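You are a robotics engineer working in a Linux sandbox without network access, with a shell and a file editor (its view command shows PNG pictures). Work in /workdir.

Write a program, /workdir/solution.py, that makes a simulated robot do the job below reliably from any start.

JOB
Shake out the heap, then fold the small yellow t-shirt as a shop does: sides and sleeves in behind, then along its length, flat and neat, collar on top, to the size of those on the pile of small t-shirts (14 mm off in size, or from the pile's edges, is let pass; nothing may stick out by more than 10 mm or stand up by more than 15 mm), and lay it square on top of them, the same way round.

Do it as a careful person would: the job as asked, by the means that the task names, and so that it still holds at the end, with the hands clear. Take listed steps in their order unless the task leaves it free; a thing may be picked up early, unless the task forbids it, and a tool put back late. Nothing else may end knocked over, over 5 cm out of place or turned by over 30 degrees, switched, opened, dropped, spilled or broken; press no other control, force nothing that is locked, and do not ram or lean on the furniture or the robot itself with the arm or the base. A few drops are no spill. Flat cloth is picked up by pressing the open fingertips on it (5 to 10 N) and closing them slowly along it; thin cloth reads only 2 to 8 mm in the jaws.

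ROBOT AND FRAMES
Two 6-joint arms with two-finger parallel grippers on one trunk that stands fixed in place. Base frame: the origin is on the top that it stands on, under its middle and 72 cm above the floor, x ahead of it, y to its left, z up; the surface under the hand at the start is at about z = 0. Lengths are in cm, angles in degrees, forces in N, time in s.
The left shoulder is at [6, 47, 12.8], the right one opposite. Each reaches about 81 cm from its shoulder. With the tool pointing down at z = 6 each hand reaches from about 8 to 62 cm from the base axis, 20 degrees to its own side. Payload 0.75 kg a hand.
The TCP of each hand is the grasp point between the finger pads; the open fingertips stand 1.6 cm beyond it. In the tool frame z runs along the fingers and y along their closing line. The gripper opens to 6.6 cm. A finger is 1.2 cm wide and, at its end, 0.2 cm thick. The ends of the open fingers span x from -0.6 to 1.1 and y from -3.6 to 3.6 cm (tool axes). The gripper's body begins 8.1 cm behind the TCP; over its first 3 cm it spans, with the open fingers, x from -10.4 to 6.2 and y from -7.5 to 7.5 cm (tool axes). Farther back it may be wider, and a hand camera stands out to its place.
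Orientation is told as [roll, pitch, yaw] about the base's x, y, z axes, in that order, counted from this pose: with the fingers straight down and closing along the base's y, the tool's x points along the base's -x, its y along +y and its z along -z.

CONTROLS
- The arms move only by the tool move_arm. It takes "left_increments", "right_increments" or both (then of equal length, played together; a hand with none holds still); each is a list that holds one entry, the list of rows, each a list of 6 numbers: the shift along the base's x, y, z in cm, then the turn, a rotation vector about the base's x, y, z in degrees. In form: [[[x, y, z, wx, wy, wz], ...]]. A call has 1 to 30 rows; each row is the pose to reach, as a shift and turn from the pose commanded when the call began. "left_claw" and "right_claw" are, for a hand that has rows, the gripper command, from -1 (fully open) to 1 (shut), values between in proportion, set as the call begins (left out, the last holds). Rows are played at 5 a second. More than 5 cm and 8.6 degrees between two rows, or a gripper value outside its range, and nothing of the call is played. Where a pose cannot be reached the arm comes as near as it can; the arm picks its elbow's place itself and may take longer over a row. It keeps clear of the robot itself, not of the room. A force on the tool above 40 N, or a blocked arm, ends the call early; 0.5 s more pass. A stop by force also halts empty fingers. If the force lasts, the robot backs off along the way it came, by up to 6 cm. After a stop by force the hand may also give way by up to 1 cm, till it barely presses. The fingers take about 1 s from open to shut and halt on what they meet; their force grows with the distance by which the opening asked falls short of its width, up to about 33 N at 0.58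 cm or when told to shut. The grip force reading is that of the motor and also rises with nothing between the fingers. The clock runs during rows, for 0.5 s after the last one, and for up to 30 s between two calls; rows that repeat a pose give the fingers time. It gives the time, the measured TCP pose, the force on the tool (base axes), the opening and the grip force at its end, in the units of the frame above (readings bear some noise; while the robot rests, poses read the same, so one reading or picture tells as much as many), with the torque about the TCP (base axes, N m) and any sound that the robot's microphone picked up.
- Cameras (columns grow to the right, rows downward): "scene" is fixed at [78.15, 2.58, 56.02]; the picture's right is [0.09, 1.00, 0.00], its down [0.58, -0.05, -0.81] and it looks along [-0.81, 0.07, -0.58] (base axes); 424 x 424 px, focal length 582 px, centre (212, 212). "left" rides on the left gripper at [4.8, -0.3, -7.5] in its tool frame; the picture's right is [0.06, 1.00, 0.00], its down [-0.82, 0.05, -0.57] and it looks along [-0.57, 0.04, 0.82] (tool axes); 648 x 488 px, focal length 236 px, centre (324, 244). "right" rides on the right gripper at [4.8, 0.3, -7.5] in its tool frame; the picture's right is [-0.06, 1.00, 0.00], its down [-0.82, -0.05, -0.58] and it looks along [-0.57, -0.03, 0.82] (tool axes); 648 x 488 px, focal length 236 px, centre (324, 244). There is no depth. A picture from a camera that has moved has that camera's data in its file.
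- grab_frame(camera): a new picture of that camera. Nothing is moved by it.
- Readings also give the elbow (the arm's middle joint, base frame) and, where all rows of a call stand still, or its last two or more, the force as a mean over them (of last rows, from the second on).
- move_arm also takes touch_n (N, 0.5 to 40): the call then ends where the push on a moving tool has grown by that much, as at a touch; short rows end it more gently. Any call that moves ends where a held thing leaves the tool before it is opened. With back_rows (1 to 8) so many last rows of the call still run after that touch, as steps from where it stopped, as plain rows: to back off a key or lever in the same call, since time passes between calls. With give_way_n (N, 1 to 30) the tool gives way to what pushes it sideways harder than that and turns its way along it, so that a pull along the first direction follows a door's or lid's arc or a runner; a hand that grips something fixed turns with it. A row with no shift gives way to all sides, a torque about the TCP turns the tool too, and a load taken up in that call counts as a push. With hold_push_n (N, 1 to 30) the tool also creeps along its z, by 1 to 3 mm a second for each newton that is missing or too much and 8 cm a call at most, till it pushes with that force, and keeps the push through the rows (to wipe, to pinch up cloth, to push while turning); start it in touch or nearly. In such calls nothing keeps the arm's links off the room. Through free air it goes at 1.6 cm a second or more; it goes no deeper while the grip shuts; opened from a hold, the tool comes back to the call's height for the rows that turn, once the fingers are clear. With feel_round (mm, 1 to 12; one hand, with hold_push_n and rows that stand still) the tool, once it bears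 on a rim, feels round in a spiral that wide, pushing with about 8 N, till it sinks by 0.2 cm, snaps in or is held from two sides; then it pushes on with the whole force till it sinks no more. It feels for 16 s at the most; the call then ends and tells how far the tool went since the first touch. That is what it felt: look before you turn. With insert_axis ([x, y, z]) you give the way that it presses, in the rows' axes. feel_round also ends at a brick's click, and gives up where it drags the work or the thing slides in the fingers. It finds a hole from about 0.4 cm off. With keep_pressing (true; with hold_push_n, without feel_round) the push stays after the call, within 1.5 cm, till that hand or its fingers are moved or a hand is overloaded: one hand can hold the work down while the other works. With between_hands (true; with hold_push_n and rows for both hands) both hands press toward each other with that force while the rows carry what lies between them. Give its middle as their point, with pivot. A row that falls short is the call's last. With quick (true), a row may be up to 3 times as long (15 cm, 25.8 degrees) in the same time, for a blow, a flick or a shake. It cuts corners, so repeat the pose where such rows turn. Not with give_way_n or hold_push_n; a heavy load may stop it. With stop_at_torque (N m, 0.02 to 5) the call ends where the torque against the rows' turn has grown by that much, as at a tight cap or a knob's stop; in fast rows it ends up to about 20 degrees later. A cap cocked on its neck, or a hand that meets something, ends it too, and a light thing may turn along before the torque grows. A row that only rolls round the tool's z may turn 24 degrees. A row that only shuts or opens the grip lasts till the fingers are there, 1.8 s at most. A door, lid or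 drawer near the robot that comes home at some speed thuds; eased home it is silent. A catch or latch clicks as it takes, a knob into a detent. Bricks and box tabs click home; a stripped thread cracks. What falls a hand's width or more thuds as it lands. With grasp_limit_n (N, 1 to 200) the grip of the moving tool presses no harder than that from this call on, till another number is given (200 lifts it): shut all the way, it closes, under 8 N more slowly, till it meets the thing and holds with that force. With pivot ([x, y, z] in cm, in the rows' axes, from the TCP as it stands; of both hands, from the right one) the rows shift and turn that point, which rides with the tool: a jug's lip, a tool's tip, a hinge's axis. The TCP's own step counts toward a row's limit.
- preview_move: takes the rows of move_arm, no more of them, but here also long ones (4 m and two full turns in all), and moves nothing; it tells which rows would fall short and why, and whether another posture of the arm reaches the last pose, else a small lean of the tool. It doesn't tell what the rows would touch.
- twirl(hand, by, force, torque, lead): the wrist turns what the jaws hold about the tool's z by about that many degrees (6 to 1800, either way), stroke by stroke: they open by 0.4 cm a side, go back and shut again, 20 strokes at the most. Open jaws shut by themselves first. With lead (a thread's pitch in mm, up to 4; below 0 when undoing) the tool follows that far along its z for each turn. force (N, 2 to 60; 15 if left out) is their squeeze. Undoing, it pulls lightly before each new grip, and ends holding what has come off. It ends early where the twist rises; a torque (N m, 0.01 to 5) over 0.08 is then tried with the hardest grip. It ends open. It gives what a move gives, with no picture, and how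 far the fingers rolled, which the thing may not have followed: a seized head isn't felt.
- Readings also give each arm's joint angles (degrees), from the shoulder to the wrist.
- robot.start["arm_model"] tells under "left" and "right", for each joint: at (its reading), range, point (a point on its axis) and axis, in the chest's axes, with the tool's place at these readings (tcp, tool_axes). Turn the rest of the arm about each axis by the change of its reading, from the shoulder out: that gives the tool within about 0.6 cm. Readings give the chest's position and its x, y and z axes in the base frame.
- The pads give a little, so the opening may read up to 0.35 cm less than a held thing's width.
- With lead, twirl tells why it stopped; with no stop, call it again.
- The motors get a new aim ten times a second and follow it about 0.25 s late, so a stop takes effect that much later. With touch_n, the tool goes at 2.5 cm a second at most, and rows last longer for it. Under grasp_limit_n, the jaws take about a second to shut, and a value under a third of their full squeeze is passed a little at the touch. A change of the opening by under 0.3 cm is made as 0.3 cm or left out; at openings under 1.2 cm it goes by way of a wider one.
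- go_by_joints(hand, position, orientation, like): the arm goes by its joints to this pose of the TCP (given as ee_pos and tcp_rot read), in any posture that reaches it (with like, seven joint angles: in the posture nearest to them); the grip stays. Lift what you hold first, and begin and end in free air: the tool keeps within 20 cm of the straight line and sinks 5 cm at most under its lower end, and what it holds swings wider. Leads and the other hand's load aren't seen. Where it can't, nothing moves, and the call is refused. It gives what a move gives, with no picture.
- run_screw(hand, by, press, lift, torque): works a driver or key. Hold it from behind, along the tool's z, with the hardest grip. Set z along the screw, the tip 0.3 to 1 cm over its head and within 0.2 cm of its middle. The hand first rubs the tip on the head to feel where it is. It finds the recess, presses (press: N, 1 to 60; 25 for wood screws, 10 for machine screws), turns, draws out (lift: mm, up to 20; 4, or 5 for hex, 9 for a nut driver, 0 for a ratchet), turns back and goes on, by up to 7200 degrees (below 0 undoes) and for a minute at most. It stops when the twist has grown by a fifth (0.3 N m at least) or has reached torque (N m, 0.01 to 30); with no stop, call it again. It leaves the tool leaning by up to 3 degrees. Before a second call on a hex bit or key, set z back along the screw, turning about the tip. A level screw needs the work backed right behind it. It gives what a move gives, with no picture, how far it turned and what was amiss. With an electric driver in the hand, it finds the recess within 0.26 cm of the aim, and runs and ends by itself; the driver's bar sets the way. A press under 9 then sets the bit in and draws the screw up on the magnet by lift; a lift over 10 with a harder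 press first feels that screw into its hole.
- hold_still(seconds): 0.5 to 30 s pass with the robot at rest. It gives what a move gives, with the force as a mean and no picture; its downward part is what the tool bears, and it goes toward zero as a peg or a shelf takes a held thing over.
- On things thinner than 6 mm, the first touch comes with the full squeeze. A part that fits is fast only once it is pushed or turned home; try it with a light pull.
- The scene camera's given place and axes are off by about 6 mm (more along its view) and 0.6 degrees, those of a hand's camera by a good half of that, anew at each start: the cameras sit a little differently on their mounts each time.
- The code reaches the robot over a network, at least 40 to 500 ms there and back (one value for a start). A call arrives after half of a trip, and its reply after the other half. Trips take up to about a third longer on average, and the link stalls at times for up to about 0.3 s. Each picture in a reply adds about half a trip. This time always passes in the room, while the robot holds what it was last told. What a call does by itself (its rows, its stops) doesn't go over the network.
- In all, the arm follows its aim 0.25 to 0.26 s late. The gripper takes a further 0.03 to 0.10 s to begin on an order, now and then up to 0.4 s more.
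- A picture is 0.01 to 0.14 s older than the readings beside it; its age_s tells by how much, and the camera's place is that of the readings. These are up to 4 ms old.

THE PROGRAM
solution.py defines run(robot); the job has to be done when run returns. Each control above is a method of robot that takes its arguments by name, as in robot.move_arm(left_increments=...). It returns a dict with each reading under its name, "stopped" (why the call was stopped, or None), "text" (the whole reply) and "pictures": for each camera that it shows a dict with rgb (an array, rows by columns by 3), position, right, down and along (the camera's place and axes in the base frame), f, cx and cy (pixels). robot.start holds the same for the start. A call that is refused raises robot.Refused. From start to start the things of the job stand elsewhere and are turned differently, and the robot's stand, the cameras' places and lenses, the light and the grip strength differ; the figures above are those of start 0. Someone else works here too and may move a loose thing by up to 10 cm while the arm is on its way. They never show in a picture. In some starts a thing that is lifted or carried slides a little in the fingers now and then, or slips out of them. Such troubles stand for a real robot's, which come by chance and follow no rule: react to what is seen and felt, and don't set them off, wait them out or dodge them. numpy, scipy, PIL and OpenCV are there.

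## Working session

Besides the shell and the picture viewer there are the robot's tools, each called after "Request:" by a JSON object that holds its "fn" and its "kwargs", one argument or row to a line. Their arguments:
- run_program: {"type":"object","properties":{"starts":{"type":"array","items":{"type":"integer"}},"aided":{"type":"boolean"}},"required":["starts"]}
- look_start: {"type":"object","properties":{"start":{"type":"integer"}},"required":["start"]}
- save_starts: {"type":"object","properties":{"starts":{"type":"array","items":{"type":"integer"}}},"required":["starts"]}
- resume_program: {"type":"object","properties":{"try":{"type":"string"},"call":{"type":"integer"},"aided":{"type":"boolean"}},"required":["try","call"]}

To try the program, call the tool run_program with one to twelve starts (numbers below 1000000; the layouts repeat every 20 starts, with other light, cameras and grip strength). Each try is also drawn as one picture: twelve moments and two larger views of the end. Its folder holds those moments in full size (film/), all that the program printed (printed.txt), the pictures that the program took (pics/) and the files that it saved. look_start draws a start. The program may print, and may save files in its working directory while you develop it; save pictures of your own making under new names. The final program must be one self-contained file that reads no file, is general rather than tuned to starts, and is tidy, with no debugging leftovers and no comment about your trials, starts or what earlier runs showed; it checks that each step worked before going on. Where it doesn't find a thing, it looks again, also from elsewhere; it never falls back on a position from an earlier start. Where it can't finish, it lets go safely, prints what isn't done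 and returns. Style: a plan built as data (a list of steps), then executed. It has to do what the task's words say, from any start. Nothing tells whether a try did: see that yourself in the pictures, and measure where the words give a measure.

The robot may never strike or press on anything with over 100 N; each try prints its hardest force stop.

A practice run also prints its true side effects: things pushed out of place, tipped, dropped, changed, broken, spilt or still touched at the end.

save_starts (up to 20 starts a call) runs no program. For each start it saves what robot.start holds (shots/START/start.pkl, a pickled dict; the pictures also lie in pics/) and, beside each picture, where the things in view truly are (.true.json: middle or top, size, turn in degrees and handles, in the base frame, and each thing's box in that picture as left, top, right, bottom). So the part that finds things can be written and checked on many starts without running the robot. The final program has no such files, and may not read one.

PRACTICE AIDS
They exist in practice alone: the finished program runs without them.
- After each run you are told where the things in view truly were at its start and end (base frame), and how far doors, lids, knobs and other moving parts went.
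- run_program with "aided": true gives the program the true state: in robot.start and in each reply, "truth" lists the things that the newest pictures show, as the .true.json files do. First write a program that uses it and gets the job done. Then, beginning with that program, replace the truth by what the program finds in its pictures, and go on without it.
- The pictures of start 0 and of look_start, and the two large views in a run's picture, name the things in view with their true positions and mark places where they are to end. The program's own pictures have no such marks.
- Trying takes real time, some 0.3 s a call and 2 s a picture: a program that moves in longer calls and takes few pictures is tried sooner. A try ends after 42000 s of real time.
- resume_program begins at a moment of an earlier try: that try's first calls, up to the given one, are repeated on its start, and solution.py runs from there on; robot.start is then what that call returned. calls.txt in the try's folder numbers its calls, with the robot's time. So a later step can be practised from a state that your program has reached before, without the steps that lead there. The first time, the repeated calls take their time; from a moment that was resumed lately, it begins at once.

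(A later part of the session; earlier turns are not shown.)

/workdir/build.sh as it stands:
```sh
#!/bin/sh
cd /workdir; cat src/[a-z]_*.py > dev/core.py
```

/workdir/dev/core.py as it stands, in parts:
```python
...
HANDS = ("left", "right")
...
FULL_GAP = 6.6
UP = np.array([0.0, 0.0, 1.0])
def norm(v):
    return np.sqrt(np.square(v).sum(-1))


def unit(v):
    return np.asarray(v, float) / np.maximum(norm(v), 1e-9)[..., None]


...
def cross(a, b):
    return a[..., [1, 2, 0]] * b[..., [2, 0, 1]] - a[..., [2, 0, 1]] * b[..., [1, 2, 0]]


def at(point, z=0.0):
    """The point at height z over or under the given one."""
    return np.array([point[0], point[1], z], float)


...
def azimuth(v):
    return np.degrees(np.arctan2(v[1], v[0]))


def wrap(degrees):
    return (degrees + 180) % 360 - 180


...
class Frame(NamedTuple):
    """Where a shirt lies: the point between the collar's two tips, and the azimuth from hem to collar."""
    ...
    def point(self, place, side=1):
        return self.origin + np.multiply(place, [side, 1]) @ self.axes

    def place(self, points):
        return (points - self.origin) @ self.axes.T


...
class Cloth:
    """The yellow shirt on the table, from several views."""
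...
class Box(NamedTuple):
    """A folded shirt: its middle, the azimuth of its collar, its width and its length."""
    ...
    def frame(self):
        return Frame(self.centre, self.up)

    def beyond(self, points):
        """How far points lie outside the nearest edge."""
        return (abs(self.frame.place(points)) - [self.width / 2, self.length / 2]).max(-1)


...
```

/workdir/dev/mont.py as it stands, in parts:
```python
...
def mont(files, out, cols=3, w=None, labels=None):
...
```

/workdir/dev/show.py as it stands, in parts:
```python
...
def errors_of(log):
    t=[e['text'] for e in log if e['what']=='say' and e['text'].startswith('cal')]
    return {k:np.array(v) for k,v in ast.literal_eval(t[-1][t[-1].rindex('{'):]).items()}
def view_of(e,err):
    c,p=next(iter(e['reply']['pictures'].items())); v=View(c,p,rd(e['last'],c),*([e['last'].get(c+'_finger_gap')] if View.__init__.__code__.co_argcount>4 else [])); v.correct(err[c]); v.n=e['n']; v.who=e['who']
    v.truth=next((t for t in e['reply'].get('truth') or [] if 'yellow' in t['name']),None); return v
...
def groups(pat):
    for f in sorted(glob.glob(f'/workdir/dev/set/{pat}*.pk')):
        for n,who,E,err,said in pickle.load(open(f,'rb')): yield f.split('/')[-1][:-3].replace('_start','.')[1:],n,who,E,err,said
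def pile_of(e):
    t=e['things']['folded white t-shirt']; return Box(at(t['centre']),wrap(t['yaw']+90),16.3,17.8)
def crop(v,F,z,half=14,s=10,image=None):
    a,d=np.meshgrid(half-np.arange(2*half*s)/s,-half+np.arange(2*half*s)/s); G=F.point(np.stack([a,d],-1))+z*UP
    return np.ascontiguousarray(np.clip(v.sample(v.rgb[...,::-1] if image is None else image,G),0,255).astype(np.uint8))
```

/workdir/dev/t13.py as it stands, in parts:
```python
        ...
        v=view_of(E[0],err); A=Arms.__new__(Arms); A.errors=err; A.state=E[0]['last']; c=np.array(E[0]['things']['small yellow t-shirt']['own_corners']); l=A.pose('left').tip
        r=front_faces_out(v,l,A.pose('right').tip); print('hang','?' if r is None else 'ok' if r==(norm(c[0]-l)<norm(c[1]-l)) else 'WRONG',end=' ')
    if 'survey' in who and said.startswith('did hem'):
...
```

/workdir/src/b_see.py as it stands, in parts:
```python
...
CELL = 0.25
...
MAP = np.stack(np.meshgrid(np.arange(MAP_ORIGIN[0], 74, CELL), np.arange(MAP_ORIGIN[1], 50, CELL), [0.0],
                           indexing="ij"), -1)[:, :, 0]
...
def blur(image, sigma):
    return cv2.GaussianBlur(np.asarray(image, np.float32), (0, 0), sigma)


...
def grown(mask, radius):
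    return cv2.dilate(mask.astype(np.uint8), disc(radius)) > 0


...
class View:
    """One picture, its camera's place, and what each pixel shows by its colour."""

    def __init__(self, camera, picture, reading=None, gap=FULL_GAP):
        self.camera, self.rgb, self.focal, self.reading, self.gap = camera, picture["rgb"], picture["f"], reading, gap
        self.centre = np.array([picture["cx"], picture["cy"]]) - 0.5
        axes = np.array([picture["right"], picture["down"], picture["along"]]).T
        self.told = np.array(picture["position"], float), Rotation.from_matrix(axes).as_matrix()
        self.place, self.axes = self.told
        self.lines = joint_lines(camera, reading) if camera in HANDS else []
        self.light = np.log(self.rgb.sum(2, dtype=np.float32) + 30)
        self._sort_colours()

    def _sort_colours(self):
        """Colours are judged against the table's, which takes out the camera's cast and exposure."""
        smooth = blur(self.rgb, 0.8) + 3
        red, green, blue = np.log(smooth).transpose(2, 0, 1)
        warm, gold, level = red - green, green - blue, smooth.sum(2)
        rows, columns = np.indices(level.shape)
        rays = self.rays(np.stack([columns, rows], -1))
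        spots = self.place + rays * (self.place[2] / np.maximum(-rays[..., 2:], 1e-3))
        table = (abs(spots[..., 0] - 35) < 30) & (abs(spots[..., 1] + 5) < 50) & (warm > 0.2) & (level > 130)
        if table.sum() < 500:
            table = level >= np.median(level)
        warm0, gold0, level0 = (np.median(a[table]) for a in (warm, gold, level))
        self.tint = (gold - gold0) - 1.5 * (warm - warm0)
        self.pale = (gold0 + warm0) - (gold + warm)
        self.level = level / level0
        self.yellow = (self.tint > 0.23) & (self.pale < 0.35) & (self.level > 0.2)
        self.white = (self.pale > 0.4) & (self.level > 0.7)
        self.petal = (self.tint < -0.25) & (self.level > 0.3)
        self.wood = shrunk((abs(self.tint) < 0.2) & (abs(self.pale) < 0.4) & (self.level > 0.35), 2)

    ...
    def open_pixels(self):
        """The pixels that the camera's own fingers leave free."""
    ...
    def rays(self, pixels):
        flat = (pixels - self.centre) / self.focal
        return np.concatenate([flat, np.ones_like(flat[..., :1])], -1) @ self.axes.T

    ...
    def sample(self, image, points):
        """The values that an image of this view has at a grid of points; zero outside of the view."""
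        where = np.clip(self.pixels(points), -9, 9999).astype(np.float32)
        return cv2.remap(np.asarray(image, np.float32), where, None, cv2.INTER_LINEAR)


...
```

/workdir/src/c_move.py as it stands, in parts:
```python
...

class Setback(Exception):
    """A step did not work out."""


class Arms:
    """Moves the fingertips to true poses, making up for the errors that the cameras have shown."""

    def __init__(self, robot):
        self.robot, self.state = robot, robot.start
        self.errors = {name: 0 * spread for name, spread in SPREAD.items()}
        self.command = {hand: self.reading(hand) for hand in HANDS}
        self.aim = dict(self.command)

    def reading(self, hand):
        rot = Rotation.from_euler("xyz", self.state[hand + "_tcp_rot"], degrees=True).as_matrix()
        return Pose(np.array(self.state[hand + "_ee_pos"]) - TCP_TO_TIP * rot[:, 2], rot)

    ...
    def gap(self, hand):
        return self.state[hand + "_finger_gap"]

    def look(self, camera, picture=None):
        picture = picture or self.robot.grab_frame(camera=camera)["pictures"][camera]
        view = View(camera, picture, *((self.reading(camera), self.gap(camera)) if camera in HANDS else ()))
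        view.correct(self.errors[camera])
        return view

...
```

View /workdir/view/a.jpg

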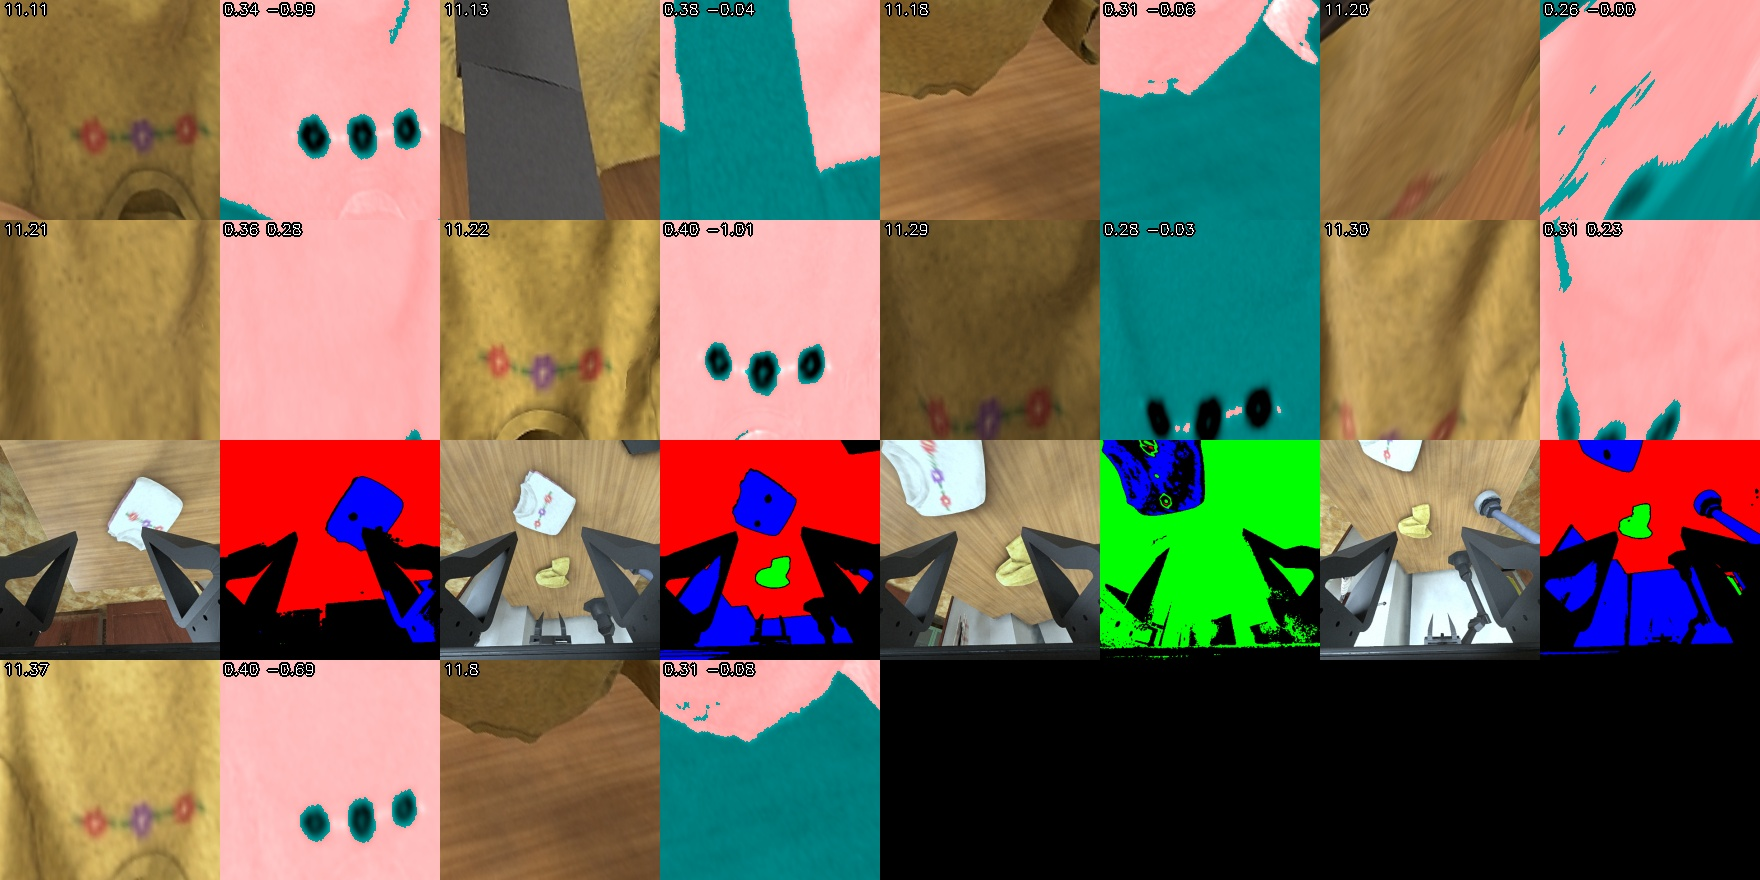

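```bash
cd /workdir && export OMP_NUM_THREADS=1 && cat > dev/t15.py <<'E'
from show import *
# is a camera's cast steady within a start?  median chroma of table pixels well away from all things
R={}
for run,n,who,E,err,said in groups(sys.argv[1]):
    for e in E[::2] if len(E)>2 and 'cal' not in who else E:
        v=view_of(e,err); sm=blur(v.rgb,.8)+3; r,g,b=np.log(sm).transpose(2,0,1); rows,cols=np.indices(r.shape); rays=v.rays(np.stack([cols,rows],-1)); sp=v.place+rays*(v.place[2]/np.maximum(-rays[...,2:],1e-3))
        t=(abs(sp[...,0]-35)<25)&(abs(sp[...,1]+5)<45)&v.open_pixels()&(norm(sp-at(e['things']['small yellow t-shirt']['centre']))>24)&(pile_of(e).beyond(sp)>4)&(sm.sum(2)>130)
        if t.sum()>15000 and ('survey' in who or 'cal' in who or 'round' in who): R.setdefault((run,v.camera),[]).append((np.median((r-g)[t]),np.median((g-b)[t]),np.median(sm.sum(2)[t])))
for k,a in R.items(): a=np.array(a); print(k,len(a),'warm %.2f-%.2f gold %.2f-%.2f level %.0f-%.0f'%tuple(np.c_[a.min(0),a.max(0)].ravel()))
E
python3 dev/t15.py 011_start[13] > /tmp/a.txt 2>&1 & python3 dev/t15.py 011_start[28] > /tmp/b.txt 2>&1; wait; cat /tmp/a.txt /tmp/b.txt; grep -h '>> aim' runs/01[01]*/trace.txt | awk '{print $NF}' | sort -n | awk '{a[NR]=$1} END{for(p=50;p<=100;p+=5) printf "%d:%s ",p,a[int(NR*p/100)]; print ""}'; grep -h '>> aim' runs/011*/trace.txt | awk '$NF>0.5' | head -20; grep -h '>> cal' runs/01[01]*/trace.txt | cut -c9-40 | tr '\n' ' '
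```

```text
('11.11', 'left') 13 warm 0.28-0.30 gold 0.39-0.43 level 405-470
('11.11', 'right') 20 warm 0.27-0.31 gold 0.38-0.43 level 334-431
('11.13', 'left') 9 warm 0.30-0.32 gold 0.37-0.40 level 264-329
('11.13', 'right') 9 warm 0.29-0.31 gold 0.39-0.42 level 335-409
('11.18', 'left') 12 warm 0.26-0.30 gold 0.41-0.48 level 325-372
('11.18', 'right') 19 warm 0.29-0.34 gold 0.42-0.51 level 311-426
('11.30', 'left') 12 warm 0.32-0.34 gold 0.40-0.46 level 287-328
('11.30', 'right') 19 warm 0.34-0.42 gold 0.40-0.53 level 247-413
('11.37', 'left') 14 warm 0.31-0.32 gold 0.40-0.44 level 411-469
('11.37', 'right') 21 warm 0.13-0.15 gold 0.29-0.34 level 394-528
('11.20', 'left') 9 warm 0.32-0.33 gold 0.41-0.45 level 373-422
('11.20', 'right') 9 warm 0.21-0.25 gold 0.35-0.40 level 286-361
('11.21', 'left') 12 warm 0.42-0.45 gold 0.46-0.52 level 276-322
('11.21', 'right') 19 warm 0.25-0.29 gold 0.36-0.46 level 299-424
('11.22', 'left') 12 warm 0.33-0.36 gold 0.43-0.49 level 296-363
('11.22', 'right') 19 warm 0.30-0.35 gold 0.40-0.52 level 268-347
('11.24', 'left') 10 warm 0.30-0.32 gold 0.38-0.43 level 312-347
('11.24', 'right') 10 warm 0.27-0.29 gold 0.34-0.39 level 324-407
('11.25', 'left') 7 warm 0.33-0.35 gold 0.42-0.48 level 326-374
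('11.25', 'right') 7 warm 0.26-0.30 gold 0.37-0.45 level 307-363
('11.29', 'left') 12 warm 0.28-0.30 gold 0.36-0.40 level 362-436
('11.29', 'right') 19 warm 0.33-0.37 gold 0.39-0.45 level 312-369
('11.8', 'left') 13 warm 0.33-0.36 gold 0.39-0.43 level 329-372
('11.8', 'right') 20 warm 0.27-0.32 gold 0.36-0.45 level 293-385
50:0.08 55:0.09 60:0.09 65:0.1 70:0.1 75:0.11 80:0.12 85:0.14 90:0.24 95:0.39 100:1.5 
  >> aim left [45.2  2.1  0. ] [0. 0. 0.] 1.5
  >> aim left [41.4 12.1  0. ] [0. 0. 0.] 1.5
  >> aim right [30.2 -2.9  0. ] [0. 0. 0.] 1.5
  >> aim right [24.1 -9.   0. ] [1.2 1.4 0. ] 0.82
  >> aim right [ 45.  -13.8   0. ] [1.5 1.4 0. ] 0.65
  >> aim right [24.  -9.1  0. ] [1.5 0.7 0. ] 0.91
  >> aim right [14.2 -3.3  0. ] [1. 0. 0.] 0.64
  >> aim right [11.3  5.7  0. ] [1.5 1.5 0. ] 0.8
 {'left': 790, 'right': 638} {'l  {'left': 755, 'right': 755} {'l  {'left': 787, 'right': 691} {'l  {'left': 797, 'right': 875} {'l  {'left': 967, 'right': 837} {'l  {'left': 622, 'right': 530} {'l  {'left': 794, 'right': 816} {'l  {'left': 701, 'right': 756} {'l  {'left': 964, 'right': 865} {'l  {'left': 790, 'right': 674} {'l  {'left': 799, 'right': 732} {'l  {'left': 638, 'right': 481} {'l  {'left': 774, 'right': 785} {'l  {'left': 745, 'right': 763} {'l  {'left': 663, 'right': 619} {'l  {'left': 627, 'right': 572} {'l  {'left': 757, 'right': 745} {'l  {'left': 759, 'right': 732} {'l  {'left': 1085, 'right': 1035} {  {'left': 700, 'right': 674} {'l  {'left': 624, 'right': 504} {'l  {'left': 879, 'right': 801} {'l  {'left': 743, 'right': 567} {'l  {'left': 785, 'right': 759} {'l 
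```

```bash
cd /workdir && export OMP_NUM_THREADS=1 && cp solution.py dev/s011.py && python3 - <<'E'
import re
def sub(p,a,b):
    s=open(p).read(); assert a in s,(p,a); open(p,'w').write(s.replace(a,b))
p='/workdir/src/b_see.py'
sub(p,"reading=None, gap=FULL_GAP):","reading=None, gap=FULL_GAP, table_colour=None):")
sub(p,"self._sort_colours()","self._sort_colours(table_colour)")
sub(p,"def _sort_colours(self):","def _sort_colours(self, known):")
sub(p,"""        table = (abs(spots[..., 0] - 35) < 30) & (abs(spots[..., 1] + 5) < 50) & (warm > 0.2) & (level > 130)
        if table.sum() < 500:
            table = level >= np.median(level)
        warm0, gold0, level0 = (np.median(a[table]) for a in (warm, gold, level))
""","""        table = (abs(spots[..., 0] - 35) < 30) & (abs(spots[..., 1] + 5) < 50) & (warm + gold > 0.25) & (level > 130)
        if known:
            table &= (abs(warm - known[0]) < 0.12) & (abs(gold - known[1] - 1.5 * (warm - known[0])) < 0.1)
        if table.sum() < 2000:
            self.table_colour = known or [np.median(a) for a in (warm, gold, level)]
        else:
            self.table_colour = [np.median(a[table]) for a in (warm, gold, level)]
        warm0, gold0, level0 = self.table_colour
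""")
p='/workdir/src/c_move.py'
sub(p,"""        self.aim = dict(self.command)
""","""        self.aim = dict(self.command)
        self.table_colours = {}
""")
sub(p,"""        view = View(camera, picture, *((self.reading(camera), self.gap(camera)) if camera in HANDS else ()))
""","""        hand = (self.reading(camera), self.gap(camera)) if camera in HANDS else ()
        view = View(camera, picture, *hand, table_colour=self.table_colours.get(camera))
        self.table_colours.setdefault(camera, view.table_colour)
""")
sub(p,'''class Setback(Exception):
    """A step did not work out."""
''','''class Setback(Exception):
    """A step did not work out."""


class Spoilt(Setback):
    """The shirt does not lie as it should and has to be shaken out again."""
''')
p='/workdir/dev/show.py'
sub(p,"    return {k:np.array(v) for k,v in ast.literal_eval(t[-1][t[-1].rindex('{'):]).items()}","    return {'table':{c:View('scene',p).table_colour for c,p in log[0]['reply']['pictures'].items()},**{k:np.array(v) for k,v in ast.literal_eval(t[-1][t[-1].rindex('{'):]).items()}}")
sub(p,"*([e['last'].get(c+'_finger_gap')] if View.__init__.__code__.co_argcount>4 else []))","e['last'].get(c+'_finger_gap'),err['table'][c])")
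E
cat > src/e_find.py <<'E'


# ---------------------------------------------------------------- the flowers and the pile

FLOWERS_DOWN, FLOWERS_APART, FLOWERS_ON_PILE = 7.8, 4.35, 0.5
PILE_WIDTH, PILE_LENGTH, PILE_HEIGHT = 16.3, 17.8, 4.0


def sheet(across, down):
    """Places a map cell apart, between these bounds."""
    return np.stack(np.meshgrid(np.arange(*across, CELL), np.arange(*down, CELL)), -1)


def flowers(view, ground, grid):
    """The middles of the flowers that a view shows on cloth of one colour, as points of a grid."""
    count, labels, stats, _ = cv2.connectedComponentsWithStats(np.uint8(view.sample(view.petal, grid) > 0.5))
    ground = view.sample(ground, grid)
    blobs = [labels == k for k in range(1, count) if 0.5 < stats[k, cv2.CC_STAT_AREA] * CELL ** 2 < 16]
    return [grid[blob].mean(0) for blob in blobs if ground[grown(blob, 7) & ~grown(blob, 3)].mean() > 0.6]


def flowers_face_up(cloth, frame):
    return any(sum(norm(frame.place(spot) - (0, FLOWERS_DOWN)) < 7
                   for spot in flowers(view, view.yellow, MAP + cloth.z * UP)) >= 2 for view in cloth.views)


def front_faces_away(view, left, right):
    """Whether a shirt that hangs by its hem from these points has its front away from the robot; None if hidden."""
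    along, middle = unit(left - right), (left + right) / 2
    grid = middle + sheet((-12, 12), (14, 46)) @ [along, -UP]
    from_afar = bool((view.place - middle) @ cross(along, UP) > 0)
    found = flowers(view, view.yellow, grid)
    if found:
        return from_afar if len(found) > 1 else None
    yellow, wood = (view.sample(colour, grid[:, 28:-28]).mean(1) for colour in (view.yellow, view.wood))
    collar = np.argmax(wood > 0.6)
    return not from_afar if collar > 50 and yellow[:collar - 20].min() > 0.8 else None


def pile_in(view):
    """The pile, known by the row of flowers on its white top shirt and by the shade of that shirt's collar."""
    def collar_shade(frame):
        places = sheet((-6.5, 6.5), (-6.5, -1.5))
        light, ring = view.sample(view.light, frame.point(places)), norm((places - (0, -8)) / (5.2, 5.5))
        return light[ring > 1.05].mean() - light[(ring > 0.7) & (ring < 0.95)].mean()

    spots = flowers(view, view.white, MAP + (PILE_HEIGHT - 0.25) * UP)
    for first, middle, last in itertools.permutations(spots, 3):
        if abs(norm(last - first) - 2 * FLOWERS_APART) < 1.3 and norm((first + last) / 2 - middle) < 0.8:
            row = max((Frame((first + middle + last) / 3, azimuth(last - first) + side) for side in (90, -90)),
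                      key=collar_shade)
            return Box(at(row.point((-FLOWERS_ON_PILE, 0))), wrap(row.up), PILE_WIDTH, PILE_LENGTH)
    return None
E
./build.sh; sed -i 's/front_faces_out/front_faces_away/' dev/t13.py; (python3 dev/mk.py 010 >/dev/null; python3 dev/t13.py 010 > /tmp/a.txt 2>&1) & (python3 dev/mk.py 011 >/dev/null; python3 dev/t13.py 011 > /tmp/b.txt 2>&1); wait; cat /tmp/a.txt /tmp/b.txt; rm dev/set/009*
```

```text
10.0 (0.4 -1.0 1) (0.4 -1.0 1) - - [(23.2, [2, 3]), (21.4, [2, -1])] hang ok flat0 ok 0.70/0.93 
10.1 (0.3 -0.2 1) - - - [(22.9, [2, 3]), (19.7, [2, -1])] hang ? flat0 ok 0.73/0.95 
10.10 (0.2 0.6 -0) (0.2 0.6 -0) - - [(22.8, [2, 3]), (21.0, [2, -1])] hang ? flat0 ok 0.71/0.95 
10.12 (0.5 0.5 -1) (0.5 0.4 -1) - - [(22.7, [2, 3]), (18.9, [-1, 0])] hang ok flat0 ok 0.68/0.94 
10.15 (-0.1 0.3 -1) - - - [(23.0, [2, 3]), (20.5, [2, -1])] hang ok flat0 ok 0.65/0.92 
10.17 - (0.3 -0.1 0) - - [(22.7, [2, 3]), (20.6, [2, -1])] hang ok flat0 ok 0.71/0.93 
10.2 (0.2 0.5 -0) - - - [(23.1, [3, 2]), (21.1, [2, -1])] hang ok flat0 ok 0.68/0.93 
10.3 (0.1 -0.3 -1) (0.2 -0.4 -1) - - [(22.9, [2, 3]), (20.4, [-1, 2])] hang ok flat0 ok 0.79/0.98 
10.4 (1.2 -1.0 -179) - - - [(23.0, [2, 3]), (20.5, [2, -1])] hang ok flat0 ok 0.73/0.94 
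10.5 (-0.1 -0.4 1) (-0.1 -0.4 1) - - [(22.9, [2, 3]), (21.0, [-1, -1])] hang ? flat0 ok 0.64/0.94 
10.6 (0.4 -0.6 2) (0.4 -0.6 1) - - [(23.1, [2, 3]), (21.2, [2, -1])] hang ok flat0 ok 0.62/0.91 
10.9 (0.0 -0.4 0) (0.1 -0.4 -0) - - [(22.9, [2, 3]), (21.0, [-1, -1])] hang ok flat0 ok 0.59/0.89 hang ok 
11.11 (1.1 -0.1 -179) (0.1 -0.1 1) - - [(22.9, [2, 3]), (20.9, [2, -1])] hang ok flat1 ok 0.68/0.94 (0.0 -0.1 0) (0.1 -0.1 1) (0.1 -0.1 1) 
11.13 (1.3 0.4 180) - - - [(23.0, [2, 3]), (21.2, [2, -1])] hang ? flat0 ok 0.69/0.93 hang ? flat0 ok 0.71/0.95 hang ? flat0 ok 0.71/0.95 hang ? flat0 ok 0.68/0.96 
11.18 (0.6 0.0 180) (-0.4 0.0 -0) - - [(23.0, [2, 3]), (20.9, [2, -1])] hang ? flat1 ok 0.70/0.95 (-0.3 0.1 -0) (-0.3 0.1 -0) (-0.3 -0.0 1) 
11.20 (1.5 -0.9 -179) (0.5 -1.0 1) - - [(23.2, [2, 3]), (21.4, [-1, 2])] hang ? flat0 ok 0.73/0.96 hang ? flat0 ok 0.70/0.95 hang WRONG flat0 ok 0.70/0.96 hang ? flat0 ok 0.70/0.96 
11.21 (0.5 -0.2 1) - - - [(22.8, [2, 3]), (20.0, [2, -1])] hang ok flat1 ok 0.69/0.94 (0.4 -0.2 1) (0.3 -0.2 0) (0.4 -0.2 1) 
11.22 (0.1 0.3 -0) - - - [(22.9, [2, 3]), (21.1, [-1, -1])] hang ok flat1 ok 0.68/0.94 (0.1 0.2 0) (0.1 0.3 1) (0.1 0.3 1) 
11.24 (0.3 -0.9 1) - - - [(23.7, [3, 2]), (21.2, [2, -1])] hang ? flat0 ok 0.71/0.93 
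11.25 (-0.1 -0.3 0) (-0.1 -0.3 0) - - [(23.0, [2, 3]), (21.1, [-1, -1])] 
11.29 (-0.1 -0.3 0) (-0.0 -0.3 0) - - [(22.8, [2, 3]), (21.0, [2, -1])] hang ok flat1 ok 0.69/0.92 (-0.0 -0.1 -0) (-0.1 -0.1 0) (-0.2 -0.1 1) 
11.30 (0.0 0.7 -0) (0.1 0.7 -0) - - [(22.8, [2, 3]), (21.1, [-1, -1])] hang ok flat1 ok 0.66/0.93 (-0.0 0.5 -1) (-0.0 0.4 -1) (0.0 0.5 0) 
11.37 - (0.1 -0.0 0) (0.3 0.0 1) - [(19.8, [-1, -1]), (19.0, [0, -1])] hang ok flat1 ok 0.70/0.92 (0.4 0.0 0) (0.2 -0.0 0) (0.2 0.0 1) 
11.8 (0.1 -0.6 1) - - - [(23.1, [2, 3]), (21.0, [2, -1])] hang ? flat1 ok 0.69/0.93 (-0.1 -0.6 -0) (0.1 -0.5 0) (-0.1 -0.4 1) 
```

```bash
cd /workdir && export OMP_NUM_THREADS=1 && cat > dev/t14.py <<'E'
from show import *
ims=[];labs=[]
for run,n,who,E,err,said in groups('011_start37'):
    if 'cal' in who:
        C=Cloth([view_of(e,err) for e in E]); F=Frame(C.patch.centre,0)
        for v in C.views: ims+=[crop(v,F,.3,15,7),crop(v,F,.3,15,7,np.stack([v.white,v.yellow,v.wood],-1)*200.*v.open_pixels()[...,None]+50*v.open_pixels()[...,None])]; labs+=[v.camera,'']
        break
mont(ims,'/workdir/view/a.jpg',8,210,labs)
E
python3 dev/t14.py
```

```text
(no output)
```

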